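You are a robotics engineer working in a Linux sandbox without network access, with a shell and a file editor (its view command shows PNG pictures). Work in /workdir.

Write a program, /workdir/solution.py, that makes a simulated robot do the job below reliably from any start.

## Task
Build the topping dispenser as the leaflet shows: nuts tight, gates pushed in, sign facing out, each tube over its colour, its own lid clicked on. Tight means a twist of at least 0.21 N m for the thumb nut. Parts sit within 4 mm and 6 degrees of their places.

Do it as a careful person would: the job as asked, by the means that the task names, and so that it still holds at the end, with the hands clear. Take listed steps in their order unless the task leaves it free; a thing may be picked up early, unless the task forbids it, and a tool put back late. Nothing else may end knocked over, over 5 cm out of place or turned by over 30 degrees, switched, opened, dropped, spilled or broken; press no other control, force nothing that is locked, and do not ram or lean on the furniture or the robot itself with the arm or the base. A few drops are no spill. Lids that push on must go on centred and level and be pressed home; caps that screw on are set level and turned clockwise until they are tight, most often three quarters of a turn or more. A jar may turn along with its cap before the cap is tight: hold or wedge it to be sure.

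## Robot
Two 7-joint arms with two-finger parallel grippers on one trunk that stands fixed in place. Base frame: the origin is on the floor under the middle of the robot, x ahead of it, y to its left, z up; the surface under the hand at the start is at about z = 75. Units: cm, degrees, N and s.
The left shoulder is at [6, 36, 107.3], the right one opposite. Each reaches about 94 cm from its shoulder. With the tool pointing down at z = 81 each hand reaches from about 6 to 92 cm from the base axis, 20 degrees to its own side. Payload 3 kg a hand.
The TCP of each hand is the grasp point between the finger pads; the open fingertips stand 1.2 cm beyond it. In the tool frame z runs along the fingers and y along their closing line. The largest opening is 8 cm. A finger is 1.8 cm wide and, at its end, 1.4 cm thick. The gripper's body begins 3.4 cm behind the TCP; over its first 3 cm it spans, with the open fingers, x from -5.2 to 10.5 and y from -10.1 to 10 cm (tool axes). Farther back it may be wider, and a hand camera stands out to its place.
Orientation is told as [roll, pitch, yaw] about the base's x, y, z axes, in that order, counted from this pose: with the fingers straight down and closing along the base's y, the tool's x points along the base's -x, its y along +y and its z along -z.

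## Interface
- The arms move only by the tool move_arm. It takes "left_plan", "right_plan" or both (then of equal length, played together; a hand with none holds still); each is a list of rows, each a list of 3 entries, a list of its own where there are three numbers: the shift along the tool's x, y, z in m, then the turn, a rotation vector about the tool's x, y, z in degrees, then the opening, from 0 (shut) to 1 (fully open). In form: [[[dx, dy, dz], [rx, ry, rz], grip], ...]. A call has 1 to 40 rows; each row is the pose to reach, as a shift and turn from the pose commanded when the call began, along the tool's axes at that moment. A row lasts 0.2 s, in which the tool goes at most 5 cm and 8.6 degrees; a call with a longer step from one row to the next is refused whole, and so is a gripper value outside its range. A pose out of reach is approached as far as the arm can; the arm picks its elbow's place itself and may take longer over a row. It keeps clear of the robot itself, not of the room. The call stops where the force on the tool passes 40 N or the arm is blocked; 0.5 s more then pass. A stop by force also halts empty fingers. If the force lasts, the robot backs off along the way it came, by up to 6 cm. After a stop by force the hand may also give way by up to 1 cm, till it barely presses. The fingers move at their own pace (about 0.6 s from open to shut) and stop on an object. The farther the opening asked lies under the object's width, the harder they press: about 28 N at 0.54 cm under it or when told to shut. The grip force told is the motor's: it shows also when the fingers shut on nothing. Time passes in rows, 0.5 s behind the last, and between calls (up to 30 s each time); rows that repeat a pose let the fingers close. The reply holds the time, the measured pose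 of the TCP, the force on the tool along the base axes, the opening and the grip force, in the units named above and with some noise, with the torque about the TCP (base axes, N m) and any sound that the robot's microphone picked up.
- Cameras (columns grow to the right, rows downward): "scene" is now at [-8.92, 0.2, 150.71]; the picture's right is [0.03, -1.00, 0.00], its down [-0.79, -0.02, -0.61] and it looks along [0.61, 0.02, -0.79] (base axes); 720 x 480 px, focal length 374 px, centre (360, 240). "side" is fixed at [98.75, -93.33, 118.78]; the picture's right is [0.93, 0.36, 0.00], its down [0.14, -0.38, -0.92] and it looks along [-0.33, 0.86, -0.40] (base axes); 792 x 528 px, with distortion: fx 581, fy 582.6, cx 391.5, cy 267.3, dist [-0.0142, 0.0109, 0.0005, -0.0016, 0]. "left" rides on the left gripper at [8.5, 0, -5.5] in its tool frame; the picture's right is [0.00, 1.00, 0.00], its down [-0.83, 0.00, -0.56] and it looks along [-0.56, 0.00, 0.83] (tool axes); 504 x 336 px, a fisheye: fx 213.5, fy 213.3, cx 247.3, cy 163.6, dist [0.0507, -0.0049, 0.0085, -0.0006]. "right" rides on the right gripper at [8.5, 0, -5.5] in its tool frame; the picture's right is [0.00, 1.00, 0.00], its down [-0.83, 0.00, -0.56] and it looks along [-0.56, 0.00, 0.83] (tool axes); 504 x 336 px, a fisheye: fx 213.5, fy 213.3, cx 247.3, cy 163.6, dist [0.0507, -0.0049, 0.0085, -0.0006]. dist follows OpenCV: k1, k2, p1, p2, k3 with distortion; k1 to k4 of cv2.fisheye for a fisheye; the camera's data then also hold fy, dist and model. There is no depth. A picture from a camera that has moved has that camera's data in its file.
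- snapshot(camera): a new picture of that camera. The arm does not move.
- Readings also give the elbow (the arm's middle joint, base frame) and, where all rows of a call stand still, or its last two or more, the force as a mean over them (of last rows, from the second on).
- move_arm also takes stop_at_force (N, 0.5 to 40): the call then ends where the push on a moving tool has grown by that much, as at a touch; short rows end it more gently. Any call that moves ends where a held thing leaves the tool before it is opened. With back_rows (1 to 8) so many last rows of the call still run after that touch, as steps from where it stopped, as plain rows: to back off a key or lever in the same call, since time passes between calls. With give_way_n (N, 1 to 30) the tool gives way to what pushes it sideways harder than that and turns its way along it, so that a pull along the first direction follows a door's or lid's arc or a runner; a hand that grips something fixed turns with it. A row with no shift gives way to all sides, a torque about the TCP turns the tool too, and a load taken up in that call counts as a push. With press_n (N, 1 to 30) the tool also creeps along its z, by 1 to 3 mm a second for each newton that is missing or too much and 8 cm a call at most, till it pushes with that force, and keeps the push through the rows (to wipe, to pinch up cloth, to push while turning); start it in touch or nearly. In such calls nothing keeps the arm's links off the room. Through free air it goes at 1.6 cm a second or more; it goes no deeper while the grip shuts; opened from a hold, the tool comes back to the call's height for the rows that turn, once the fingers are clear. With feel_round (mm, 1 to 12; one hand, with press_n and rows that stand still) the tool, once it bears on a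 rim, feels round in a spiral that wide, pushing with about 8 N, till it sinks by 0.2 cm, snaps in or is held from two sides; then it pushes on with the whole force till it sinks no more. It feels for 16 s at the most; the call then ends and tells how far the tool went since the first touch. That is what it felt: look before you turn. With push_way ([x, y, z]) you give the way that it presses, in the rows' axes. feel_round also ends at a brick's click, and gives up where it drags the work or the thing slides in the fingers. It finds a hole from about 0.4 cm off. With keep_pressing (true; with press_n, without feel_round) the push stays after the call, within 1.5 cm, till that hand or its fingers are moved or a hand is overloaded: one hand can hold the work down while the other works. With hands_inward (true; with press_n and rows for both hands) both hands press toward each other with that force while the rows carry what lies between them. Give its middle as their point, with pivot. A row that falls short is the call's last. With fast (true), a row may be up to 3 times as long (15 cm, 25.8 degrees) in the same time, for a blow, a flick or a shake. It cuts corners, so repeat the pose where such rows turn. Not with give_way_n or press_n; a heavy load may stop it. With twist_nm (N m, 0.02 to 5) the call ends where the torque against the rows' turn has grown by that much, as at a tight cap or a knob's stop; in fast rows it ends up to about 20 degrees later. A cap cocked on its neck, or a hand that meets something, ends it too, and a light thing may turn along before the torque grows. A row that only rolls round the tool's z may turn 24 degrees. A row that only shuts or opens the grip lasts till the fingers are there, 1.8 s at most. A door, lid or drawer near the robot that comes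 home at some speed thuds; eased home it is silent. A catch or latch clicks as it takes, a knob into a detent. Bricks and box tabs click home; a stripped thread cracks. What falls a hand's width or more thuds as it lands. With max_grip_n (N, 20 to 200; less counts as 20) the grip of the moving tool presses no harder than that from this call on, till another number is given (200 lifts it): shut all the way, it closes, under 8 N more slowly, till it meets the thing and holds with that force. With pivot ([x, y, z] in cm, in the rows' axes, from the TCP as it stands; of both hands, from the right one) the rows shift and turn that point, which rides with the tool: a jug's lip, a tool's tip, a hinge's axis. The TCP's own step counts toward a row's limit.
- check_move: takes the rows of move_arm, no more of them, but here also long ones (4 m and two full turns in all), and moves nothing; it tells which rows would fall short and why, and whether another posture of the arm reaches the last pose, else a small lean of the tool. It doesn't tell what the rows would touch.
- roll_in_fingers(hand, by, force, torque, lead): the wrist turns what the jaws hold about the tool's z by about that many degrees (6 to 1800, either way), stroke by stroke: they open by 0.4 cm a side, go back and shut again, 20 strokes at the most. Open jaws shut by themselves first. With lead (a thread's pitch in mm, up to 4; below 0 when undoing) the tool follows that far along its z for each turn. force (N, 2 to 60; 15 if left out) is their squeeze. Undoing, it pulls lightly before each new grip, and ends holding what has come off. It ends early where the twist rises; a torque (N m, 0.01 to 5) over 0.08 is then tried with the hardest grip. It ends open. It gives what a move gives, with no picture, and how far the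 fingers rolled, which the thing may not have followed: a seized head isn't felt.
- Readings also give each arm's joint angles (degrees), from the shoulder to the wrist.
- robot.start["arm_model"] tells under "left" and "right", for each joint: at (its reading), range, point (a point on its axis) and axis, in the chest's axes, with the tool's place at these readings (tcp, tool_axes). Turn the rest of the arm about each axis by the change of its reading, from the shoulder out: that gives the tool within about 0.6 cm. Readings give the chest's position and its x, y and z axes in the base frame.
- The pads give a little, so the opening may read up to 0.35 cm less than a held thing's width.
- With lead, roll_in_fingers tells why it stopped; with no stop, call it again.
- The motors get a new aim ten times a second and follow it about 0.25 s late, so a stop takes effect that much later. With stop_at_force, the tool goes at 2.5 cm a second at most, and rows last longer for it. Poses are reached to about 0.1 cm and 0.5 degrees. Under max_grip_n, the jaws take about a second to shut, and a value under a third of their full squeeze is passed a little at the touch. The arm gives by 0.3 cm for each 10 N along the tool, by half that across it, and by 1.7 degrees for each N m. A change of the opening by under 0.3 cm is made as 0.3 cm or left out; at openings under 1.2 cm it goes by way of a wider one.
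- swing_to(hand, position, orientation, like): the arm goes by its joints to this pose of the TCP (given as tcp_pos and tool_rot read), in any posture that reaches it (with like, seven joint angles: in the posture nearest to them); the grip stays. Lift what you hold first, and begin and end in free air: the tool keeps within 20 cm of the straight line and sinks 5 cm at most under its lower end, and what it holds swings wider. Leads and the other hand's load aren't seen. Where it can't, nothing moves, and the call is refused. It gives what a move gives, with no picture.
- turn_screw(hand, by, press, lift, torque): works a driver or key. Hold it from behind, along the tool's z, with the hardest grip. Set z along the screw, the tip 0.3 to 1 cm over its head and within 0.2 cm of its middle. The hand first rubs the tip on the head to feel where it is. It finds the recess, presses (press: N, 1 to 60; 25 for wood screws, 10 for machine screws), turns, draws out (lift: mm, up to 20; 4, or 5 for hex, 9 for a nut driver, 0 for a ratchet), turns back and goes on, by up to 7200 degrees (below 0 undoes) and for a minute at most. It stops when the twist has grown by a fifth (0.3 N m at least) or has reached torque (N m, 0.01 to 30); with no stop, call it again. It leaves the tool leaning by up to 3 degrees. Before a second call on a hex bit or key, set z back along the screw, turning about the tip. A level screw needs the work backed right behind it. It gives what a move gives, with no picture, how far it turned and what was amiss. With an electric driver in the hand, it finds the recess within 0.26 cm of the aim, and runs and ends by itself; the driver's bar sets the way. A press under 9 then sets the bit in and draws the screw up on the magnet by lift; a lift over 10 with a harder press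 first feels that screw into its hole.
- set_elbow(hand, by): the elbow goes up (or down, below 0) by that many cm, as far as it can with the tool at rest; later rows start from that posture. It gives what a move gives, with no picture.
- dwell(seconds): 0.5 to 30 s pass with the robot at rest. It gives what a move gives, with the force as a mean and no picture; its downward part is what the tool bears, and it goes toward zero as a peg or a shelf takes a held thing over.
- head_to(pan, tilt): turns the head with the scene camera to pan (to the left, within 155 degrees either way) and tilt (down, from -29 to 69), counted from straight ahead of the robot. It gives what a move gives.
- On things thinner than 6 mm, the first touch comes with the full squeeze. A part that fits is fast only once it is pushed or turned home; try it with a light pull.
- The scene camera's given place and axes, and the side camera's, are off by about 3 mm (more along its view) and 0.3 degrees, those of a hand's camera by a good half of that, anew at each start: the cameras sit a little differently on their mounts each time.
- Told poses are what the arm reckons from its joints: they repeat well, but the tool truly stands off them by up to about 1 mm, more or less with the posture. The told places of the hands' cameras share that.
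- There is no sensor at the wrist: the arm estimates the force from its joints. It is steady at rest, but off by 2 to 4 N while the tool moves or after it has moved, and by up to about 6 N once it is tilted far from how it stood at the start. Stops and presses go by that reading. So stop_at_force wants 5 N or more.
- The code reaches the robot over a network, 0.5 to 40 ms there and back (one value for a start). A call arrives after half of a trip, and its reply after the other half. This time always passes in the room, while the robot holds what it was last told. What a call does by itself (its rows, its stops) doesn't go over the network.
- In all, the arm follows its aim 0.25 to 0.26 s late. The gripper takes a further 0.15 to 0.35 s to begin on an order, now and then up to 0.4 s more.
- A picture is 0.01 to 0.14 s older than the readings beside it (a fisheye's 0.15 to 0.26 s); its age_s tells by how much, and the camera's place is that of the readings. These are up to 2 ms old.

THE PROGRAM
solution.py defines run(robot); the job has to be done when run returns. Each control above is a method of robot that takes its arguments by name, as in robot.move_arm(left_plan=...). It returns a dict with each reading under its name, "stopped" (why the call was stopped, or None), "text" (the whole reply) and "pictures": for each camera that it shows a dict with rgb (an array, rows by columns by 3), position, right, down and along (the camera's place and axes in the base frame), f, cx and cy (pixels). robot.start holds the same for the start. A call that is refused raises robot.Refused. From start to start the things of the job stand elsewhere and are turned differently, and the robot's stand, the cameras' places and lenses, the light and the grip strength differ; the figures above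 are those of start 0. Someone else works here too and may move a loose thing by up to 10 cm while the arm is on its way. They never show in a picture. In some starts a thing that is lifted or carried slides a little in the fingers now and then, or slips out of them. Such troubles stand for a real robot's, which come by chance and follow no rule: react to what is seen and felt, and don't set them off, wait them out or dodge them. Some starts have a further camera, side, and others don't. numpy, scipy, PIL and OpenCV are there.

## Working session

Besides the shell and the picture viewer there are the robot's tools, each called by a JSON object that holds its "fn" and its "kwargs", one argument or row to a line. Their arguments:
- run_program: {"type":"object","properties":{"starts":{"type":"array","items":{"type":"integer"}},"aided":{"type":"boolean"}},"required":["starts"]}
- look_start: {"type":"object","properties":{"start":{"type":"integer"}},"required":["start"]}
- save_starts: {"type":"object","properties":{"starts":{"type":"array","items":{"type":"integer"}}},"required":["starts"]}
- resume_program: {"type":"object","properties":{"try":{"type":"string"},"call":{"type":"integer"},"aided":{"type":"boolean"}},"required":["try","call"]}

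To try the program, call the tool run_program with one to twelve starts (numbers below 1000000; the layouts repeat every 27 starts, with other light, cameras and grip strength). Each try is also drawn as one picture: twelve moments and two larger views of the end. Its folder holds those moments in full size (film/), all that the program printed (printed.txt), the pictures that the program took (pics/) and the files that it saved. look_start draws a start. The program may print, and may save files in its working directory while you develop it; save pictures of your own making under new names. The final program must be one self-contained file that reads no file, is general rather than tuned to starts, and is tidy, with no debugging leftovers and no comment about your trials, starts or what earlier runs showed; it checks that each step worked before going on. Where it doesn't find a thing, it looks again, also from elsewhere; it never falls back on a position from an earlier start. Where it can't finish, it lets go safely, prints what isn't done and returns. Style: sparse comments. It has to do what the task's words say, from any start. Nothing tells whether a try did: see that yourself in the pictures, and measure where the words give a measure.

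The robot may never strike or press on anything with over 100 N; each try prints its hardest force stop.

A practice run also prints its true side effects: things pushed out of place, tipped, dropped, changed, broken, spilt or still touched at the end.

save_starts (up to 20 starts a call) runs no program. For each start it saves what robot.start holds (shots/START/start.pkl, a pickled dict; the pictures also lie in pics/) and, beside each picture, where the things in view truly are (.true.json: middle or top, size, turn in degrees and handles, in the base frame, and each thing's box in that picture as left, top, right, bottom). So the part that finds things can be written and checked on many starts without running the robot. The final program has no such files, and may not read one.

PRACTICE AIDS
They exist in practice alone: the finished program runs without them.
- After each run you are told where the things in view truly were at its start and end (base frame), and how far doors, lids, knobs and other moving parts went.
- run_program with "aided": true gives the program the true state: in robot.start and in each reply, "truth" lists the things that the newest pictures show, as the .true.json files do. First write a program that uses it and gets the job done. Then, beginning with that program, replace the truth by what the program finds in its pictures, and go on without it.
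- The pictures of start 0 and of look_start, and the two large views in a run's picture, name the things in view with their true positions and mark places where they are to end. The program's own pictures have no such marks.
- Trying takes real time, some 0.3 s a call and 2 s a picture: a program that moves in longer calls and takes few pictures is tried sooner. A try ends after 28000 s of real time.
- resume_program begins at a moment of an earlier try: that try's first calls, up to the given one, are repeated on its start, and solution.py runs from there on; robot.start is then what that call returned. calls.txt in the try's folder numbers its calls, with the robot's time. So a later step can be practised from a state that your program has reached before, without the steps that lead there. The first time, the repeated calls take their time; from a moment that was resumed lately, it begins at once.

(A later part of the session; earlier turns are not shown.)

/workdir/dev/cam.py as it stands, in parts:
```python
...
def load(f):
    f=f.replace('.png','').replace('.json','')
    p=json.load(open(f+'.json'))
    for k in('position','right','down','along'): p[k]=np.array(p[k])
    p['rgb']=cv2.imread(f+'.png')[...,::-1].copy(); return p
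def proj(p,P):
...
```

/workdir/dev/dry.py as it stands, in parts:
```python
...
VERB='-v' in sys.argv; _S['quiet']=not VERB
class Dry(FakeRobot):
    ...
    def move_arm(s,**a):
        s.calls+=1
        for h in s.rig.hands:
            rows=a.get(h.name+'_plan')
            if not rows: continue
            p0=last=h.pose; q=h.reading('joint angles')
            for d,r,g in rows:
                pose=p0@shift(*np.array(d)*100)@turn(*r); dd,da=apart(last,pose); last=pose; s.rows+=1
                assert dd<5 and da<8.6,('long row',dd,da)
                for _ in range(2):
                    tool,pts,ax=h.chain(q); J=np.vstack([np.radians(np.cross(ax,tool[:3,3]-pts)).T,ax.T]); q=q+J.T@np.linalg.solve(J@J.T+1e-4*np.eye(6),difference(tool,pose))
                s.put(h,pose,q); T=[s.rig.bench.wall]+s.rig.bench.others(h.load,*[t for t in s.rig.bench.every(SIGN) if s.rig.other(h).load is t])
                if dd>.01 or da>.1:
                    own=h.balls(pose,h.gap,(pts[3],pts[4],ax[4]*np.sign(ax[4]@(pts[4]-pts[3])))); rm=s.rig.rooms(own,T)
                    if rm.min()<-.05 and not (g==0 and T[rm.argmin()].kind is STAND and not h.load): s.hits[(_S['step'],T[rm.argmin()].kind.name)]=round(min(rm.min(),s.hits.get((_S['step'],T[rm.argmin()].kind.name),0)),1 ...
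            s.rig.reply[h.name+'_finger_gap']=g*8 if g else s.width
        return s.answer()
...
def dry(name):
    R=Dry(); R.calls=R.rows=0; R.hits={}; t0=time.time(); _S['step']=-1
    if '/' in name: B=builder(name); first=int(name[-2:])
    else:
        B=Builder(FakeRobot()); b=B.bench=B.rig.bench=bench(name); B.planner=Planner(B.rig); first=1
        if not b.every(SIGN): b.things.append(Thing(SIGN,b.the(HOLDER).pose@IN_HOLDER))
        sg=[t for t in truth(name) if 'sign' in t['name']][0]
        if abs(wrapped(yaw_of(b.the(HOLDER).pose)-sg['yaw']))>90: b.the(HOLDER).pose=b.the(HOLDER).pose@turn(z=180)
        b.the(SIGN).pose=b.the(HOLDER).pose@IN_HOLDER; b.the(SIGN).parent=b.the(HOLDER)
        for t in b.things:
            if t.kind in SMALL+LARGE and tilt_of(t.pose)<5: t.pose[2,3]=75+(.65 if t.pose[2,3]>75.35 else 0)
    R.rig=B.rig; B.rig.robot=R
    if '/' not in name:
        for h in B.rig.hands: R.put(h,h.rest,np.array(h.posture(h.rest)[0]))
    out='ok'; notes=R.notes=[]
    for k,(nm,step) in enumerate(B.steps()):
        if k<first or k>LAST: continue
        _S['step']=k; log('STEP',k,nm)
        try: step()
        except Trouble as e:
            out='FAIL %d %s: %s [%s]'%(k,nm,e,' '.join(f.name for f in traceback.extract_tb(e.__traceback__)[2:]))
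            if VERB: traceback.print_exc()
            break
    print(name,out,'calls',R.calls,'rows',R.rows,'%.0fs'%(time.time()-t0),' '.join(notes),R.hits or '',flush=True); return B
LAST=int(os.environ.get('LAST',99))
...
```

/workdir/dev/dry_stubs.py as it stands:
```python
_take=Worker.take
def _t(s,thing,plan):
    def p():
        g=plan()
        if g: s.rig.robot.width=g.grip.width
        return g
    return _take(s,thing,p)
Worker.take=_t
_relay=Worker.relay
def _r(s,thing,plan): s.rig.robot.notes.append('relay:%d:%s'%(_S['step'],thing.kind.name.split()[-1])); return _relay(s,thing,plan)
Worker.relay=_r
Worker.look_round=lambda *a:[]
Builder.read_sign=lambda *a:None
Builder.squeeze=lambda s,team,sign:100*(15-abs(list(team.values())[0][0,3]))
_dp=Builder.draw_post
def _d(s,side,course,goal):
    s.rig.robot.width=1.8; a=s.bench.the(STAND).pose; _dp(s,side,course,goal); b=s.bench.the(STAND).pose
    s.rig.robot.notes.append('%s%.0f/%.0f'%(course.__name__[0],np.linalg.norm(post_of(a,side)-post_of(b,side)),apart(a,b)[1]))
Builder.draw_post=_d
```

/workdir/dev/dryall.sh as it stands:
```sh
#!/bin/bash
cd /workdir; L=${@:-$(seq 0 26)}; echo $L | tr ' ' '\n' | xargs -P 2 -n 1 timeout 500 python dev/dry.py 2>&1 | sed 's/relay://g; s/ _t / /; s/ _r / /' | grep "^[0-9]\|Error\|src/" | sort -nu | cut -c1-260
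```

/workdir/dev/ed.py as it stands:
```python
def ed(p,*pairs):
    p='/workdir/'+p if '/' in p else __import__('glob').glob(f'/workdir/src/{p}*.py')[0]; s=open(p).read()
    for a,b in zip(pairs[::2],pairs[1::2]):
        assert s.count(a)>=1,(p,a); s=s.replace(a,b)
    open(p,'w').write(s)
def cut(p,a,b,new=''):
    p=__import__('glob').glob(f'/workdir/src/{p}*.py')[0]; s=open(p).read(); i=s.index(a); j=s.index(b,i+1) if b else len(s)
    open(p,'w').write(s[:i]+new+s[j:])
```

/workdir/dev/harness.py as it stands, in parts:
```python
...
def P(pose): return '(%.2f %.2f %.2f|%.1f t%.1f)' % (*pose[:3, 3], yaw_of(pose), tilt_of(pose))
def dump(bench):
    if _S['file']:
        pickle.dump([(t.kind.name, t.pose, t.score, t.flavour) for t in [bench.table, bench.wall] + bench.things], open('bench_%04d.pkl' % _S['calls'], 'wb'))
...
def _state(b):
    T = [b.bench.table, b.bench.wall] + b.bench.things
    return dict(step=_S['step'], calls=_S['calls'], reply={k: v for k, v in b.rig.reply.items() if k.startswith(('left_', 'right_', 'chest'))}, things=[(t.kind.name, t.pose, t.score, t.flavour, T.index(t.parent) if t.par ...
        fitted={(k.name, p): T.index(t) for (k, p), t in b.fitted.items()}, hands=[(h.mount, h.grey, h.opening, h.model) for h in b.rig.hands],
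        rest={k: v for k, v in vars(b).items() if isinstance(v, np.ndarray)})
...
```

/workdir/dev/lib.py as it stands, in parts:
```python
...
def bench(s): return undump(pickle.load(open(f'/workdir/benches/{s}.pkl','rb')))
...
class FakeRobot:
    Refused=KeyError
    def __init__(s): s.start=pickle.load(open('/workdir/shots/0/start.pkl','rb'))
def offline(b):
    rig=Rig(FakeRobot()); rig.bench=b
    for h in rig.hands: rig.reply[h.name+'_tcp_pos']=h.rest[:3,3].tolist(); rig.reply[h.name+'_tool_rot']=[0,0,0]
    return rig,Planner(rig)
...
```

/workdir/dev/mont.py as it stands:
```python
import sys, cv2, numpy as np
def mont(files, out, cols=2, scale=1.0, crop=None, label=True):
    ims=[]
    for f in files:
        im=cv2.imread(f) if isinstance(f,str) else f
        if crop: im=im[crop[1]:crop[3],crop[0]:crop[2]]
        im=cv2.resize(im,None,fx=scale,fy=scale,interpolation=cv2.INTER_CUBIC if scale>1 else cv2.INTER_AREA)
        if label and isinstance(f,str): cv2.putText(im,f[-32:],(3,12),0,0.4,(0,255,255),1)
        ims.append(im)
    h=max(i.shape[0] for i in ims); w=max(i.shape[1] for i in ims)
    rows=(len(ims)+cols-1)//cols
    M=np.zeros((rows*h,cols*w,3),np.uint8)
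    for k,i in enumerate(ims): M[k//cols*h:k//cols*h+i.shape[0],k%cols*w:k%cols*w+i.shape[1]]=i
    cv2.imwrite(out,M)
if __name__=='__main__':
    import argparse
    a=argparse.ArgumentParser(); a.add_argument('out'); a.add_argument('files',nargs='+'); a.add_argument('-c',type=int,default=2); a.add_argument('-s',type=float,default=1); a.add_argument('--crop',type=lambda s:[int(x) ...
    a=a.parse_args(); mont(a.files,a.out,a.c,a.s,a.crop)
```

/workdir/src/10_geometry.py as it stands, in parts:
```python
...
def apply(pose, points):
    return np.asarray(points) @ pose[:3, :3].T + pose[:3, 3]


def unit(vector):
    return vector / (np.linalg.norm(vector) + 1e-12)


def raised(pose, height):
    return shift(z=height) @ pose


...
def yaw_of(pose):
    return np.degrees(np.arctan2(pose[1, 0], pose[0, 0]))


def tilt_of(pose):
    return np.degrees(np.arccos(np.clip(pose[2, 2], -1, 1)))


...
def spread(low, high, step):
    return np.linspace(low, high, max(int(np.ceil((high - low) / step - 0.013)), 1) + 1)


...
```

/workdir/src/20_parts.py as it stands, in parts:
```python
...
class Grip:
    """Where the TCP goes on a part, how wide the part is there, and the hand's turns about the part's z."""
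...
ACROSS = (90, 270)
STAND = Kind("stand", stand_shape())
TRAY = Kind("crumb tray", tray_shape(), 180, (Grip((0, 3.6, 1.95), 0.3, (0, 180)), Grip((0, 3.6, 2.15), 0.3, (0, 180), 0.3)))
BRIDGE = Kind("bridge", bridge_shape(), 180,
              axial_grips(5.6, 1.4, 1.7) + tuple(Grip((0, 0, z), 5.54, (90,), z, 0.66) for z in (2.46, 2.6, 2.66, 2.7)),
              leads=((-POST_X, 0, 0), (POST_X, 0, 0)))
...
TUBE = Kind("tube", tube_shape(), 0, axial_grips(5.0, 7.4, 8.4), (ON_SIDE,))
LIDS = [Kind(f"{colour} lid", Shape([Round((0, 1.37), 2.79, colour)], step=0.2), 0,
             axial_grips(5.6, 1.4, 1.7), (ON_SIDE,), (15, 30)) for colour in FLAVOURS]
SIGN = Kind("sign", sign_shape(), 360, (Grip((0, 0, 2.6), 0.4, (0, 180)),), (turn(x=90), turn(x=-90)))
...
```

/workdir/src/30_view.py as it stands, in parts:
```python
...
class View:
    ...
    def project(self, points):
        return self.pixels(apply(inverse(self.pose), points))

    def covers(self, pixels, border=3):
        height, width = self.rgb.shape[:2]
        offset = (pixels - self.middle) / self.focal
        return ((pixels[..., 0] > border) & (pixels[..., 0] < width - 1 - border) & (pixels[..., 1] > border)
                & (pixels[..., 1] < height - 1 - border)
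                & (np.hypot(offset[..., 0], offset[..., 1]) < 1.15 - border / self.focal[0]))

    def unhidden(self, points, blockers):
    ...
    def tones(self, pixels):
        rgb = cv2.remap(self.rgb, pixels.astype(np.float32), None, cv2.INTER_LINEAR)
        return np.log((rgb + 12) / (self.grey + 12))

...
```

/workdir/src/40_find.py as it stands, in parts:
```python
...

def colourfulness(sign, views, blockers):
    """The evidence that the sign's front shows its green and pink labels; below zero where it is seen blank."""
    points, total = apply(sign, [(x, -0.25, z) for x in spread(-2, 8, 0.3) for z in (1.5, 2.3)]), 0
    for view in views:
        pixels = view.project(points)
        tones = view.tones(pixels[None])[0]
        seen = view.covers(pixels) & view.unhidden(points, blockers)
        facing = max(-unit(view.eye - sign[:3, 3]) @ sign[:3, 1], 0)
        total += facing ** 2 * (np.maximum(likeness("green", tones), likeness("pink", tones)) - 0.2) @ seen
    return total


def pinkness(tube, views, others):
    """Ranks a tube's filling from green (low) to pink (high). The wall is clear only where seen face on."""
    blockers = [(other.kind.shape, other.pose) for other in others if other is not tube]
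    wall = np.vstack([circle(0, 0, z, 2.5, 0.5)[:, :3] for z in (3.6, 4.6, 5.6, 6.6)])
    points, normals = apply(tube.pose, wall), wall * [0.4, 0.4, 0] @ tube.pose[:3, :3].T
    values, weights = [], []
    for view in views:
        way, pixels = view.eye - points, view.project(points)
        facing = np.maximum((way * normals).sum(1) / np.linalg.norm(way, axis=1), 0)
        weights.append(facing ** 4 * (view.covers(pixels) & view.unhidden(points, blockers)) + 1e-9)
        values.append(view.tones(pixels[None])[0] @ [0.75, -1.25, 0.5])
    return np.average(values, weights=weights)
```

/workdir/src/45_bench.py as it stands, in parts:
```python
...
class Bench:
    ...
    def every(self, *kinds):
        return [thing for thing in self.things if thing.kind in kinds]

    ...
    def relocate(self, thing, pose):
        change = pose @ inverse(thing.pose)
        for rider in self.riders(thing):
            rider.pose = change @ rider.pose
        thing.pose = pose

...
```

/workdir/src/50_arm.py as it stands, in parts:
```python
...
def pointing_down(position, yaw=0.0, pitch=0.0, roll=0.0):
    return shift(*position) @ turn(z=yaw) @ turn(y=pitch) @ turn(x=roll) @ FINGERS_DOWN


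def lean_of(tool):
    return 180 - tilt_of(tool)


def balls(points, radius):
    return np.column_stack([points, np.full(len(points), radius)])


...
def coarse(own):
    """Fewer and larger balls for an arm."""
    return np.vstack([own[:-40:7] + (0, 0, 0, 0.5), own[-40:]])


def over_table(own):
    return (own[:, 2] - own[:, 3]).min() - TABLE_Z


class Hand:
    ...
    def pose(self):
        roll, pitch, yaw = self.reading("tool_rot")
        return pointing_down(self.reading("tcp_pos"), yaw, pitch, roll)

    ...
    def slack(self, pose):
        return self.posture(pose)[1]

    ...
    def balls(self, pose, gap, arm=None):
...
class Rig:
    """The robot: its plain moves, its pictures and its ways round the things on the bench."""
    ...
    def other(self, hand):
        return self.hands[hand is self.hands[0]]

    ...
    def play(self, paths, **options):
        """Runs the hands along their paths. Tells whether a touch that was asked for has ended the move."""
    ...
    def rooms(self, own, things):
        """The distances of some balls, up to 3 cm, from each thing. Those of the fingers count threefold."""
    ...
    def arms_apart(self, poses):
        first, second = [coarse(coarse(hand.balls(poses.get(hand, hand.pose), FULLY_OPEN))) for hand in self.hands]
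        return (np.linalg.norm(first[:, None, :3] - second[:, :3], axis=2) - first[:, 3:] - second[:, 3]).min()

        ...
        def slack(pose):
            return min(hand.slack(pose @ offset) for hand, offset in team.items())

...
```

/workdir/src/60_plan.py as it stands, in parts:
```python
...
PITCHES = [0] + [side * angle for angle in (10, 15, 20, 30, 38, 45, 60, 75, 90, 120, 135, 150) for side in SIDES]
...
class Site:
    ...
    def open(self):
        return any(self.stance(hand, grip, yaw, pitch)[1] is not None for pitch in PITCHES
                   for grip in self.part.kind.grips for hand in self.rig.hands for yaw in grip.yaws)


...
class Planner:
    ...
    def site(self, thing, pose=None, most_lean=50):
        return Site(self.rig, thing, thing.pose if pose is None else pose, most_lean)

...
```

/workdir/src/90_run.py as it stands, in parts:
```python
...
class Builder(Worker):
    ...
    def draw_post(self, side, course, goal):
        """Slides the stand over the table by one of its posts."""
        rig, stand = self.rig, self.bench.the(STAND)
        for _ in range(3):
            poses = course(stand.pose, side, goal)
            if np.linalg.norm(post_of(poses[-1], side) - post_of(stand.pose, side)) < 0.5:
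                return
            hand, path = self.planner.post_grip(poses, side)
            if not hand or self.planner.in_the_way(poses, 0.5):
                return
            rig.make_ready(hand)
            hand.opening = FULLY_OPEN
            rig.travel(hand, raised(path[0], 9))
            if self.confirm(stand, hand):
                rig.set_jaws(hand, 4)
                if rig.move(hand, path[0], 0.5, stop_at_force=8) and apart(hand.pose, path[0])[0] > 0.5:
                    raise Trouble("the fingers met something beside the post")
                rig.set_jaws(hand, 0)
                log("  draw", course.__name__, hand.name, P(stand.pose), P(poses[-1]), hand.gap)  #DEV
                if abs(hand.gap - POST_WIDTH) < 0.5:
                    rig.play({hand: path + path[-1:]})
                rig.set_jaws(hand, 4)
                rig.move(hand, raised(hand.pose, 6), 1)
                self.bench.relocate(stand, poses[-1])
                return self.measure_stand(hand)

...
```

View /tmp/m.png

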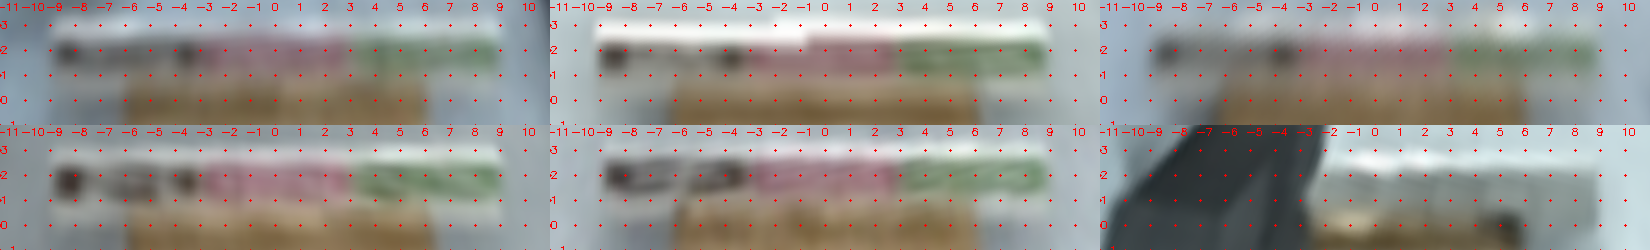

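View /tmp/n.png

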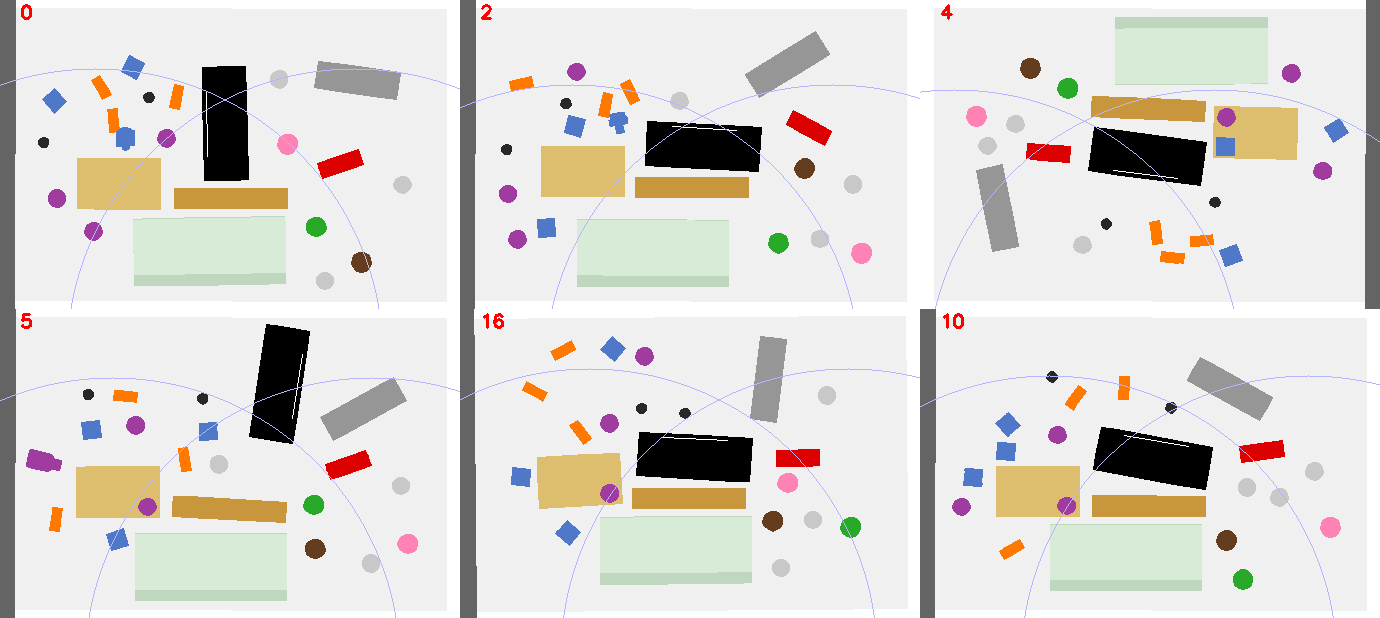

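```bash
cd /workdir && cat > /tmp/e.py <<'EOF'
exec(open('/workdir/dev/ed.py').read())
cut('40','def colourfulness(','def pinkness(','''def colourfulness(sign, views, blockers):
    """The evidence that the sign's front shows a pink and a green label; below zero where it is seen blank."""
    points, total = apply(sign, [[(middle + x, -0.25, 1.8) for x in spread(-2.4, 2.4, 0.2)] for middle in (0, 6)]), 0
    for view in views:
        pixels = view.project(points)
        pink, green = view.tones(pixels) @ [1, -1, 0]
        seen = view.covers(pixels).all(0) & view.unhidden(points[0], blockers) & view.unhidden(points[1], blockers)
        total += max(-unit(view.eye - sign[:3, 3]) @ sign[:3, 1], 0) ** 2 * (pink - green - 0.17) @ seen
    return total


''')
ed('20','''tuple(Grip((0, 0, z), 5.54, (90,), z, 0.66) for z in (2.46, 2.6, 2.66, 2.7)),''','''tuple(Grip((x, 0, z), 5.54, ACROSS, z + x / 4, 0.66)
                                                for x in (0, PITCH) for z in (2.46, 2.6, 2.7)),''')
ed('dev/dry.py',"            if VERB: traceback.print_exc()\n","            if VERB: traceback.print_exc()\n            pickle.dump(_state(B),open('/workdir/runs/dry/%s_%02d.pkl'%(name.split('/')[-1].split('_')[0],k),'wb'))\n",
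"R.hits or ''","' '.join('!%d:%s%.1f'%(a,b,v) for (a,b),v in R.hits.items())",
"not (g==0 and T[rm.argmin()].kind is STAND and not h.load)","not (g==0 and T[rm.argmin()].kind in (STAND,*LIDS) and not h.load) and T[rm.argmin()].kind is not SIGN")
ed('90','''                    rig.play({hand: path + path[-1:]})
''','''                    rig.play({hand: path + path[-1:]})
                    self.bench.relocate(stand, poses[-1])
''','''                self.bench.relocate(stand, poses[-1])
                return self.measure''','''                return self.measure''')
EOF
python /tmp/e.py; mkdir -p runs/dry; cat >> dev/lib.py <<'EOF'
def why(S,n=6):
    """best near-misses of a site"""
    rig=S.rig; out=[]
    for p,g,h in itertools.product(PITCHES,S.part.kind.grips,rig.hands):
        for y in g.yaws:
            for sy in S.part.kind.symmetries:
                t=S.part.pose@sy@pointing_down(g.centre,y,p)
                if lean_of(t)>S.most_lean+3 or h.slack(t)<-3: continue
                own=h.balls(t,g.width+g.play); r=rig.rooms(own,S.things); o=rig.other(h); ap=rig.rooms(np.vstack([coarse(own)+(0,0,z,0) for z in range(0,26,3)]),S.tall)
                m={'slack':h.slack(t)-.4,'slack12':h.slack(raised(t,12))-.4,'table':over_table(own)-.1,'self':rig.rooms(own,[S.part])[0]-.1,S.things[r.argmin()].kind.name:r.min()-.35,'arms':rig.arms_apart({h:raised(t,12),o:o.rest})-3,'app_'+S.tall[ap.argmin()].kind.name:ap.min()-.2}
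                out.append((-sum(min(v,0) for v in m.values()),'%s %s y%d p%d lean%.0f yaw%.0f '%(h.name,g.centre,y,p,lean_of(t),yaw_of(t))+' '.join('%s%.1f'%kv for kv in m.items() if kv[1]<0)))
    print(S.part.kind.name,P(S.part.pose),sum(o[0]==0 for o in out),'open'); [print('  ',o[1]) for o in sorted(out)[:n]]
EOF
cat > /tmp/t5.py <<'EOF'
exec(open('/workdir/dev/lib.py').read())
for s,k in((0,BRIDGE),(2,TRAY),(5,TUBE)):
    b=bench(s); rig,pl=offline(b); why(pl.site(max(b.every(k),key=lambda t:tilt_of(t.pose))),5)
EOF
python /tmp/t5.py
```

```text
bridge (49.82 -1.56 75.00|90.0 t0.0) 21 open
   left (7.6, 0, 2.6) y270 p-10 lean10 yaw0 
   left (7.6, 0, 2.6) y270 p10 lean10 yaw-180 
   left (7.6, 0, 2.6) y90 p-10 lean10 yaw0 
   left (7.6, 0, 2.6) y90 p10 lean10 yaw-180 
   left (7.6, 0, 2.7) y270 p-10 lean10 yaw0 
crumb tray (91.56 -23.58 75.00|121.6 t0.0) 0 open
   right (0, 3.6, 2.15) y0 p30 lean30 yaw-58 slack-0.6 self-0.1 stand-0.3
   right (0, 3.6, 1.95) y0 p30 lean30 yaw-58 slack-0.7 self-0.1 stand-0.4
   right (0, 3.6, 2.15) y180 p-30 lean30 yaw122 slack-0.6 self-0.4 stand-0.3
   right (0, 3.6, 1.95) y180 p-30 lean30 yaw122 slack-0.7 self-0.4 stand-0.4
   right (0, 3.6, 2.15) y0 p20 lean20 yaw-58 slack-1.3 slack12-0.5 self-0.1
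tube (61.38 50.61 77.48|166.7 t90.0) 0 open
   left (0, 0, 8.4) y0 p-120 lean33 yaw-112 table-0.3 self-0.9
   left (0, 0, 7.4) y0 p135 lean47 yaw62 table-0.3 self-1.3
   left (0, 0, 7.4) y0 p-120 lean33 yaw-112 table-0.3 self-0.9 rack-0.8
   left (0, 0, 8.4) y0 p135 lean47 yaw62 table-0.3 self-1.7
   left (0, 0, 7.4) y0 p120 lean33 yaw68 table-0.3 self-0.9 app_wall-0.8
```

```bash
cd /workdir && cat > /tmp/t5.py <<'EOF'
exec(open('/workdir/dev/lib.py').read())
from cam import proj
ims=[]
for st,f in (('runs/017_start16/start.pkl','runs/017_start16/pics/145_side.png'),('shots/0/start.pkl','start0/pics/000_side.png'),('shots/0/start.pkl','start0/pics/000_scene.png')):
    rig=Rig(FakeRobot()); rig.reply.update(pickle.load(open(st,'rb'))); p=load(f); im=cv2.resize(p['rgb'][...,::-1],None,fx=1.5,fy=1.5)
    for h in rig.hands:
        for k,(x,y) in enumerate(((-5,-5),(-5,5),(5,5),(5,-5))):
            u=proj(p,apply(h.pose,(x,y,-13)))*1.5; cv2.putText(im,str(k),tuple((u-(5,-5)).astype(int).tolist()),0,.6,(0,0,255),2)
    ims.append(im[:400,100:700] if 'side' in f else im[:400,150:1000])
cv2.imwrite('/tmp/m.png',np.hstack(ims))
EOF
python /tmp/t5.py
```

```text
(no output)
```

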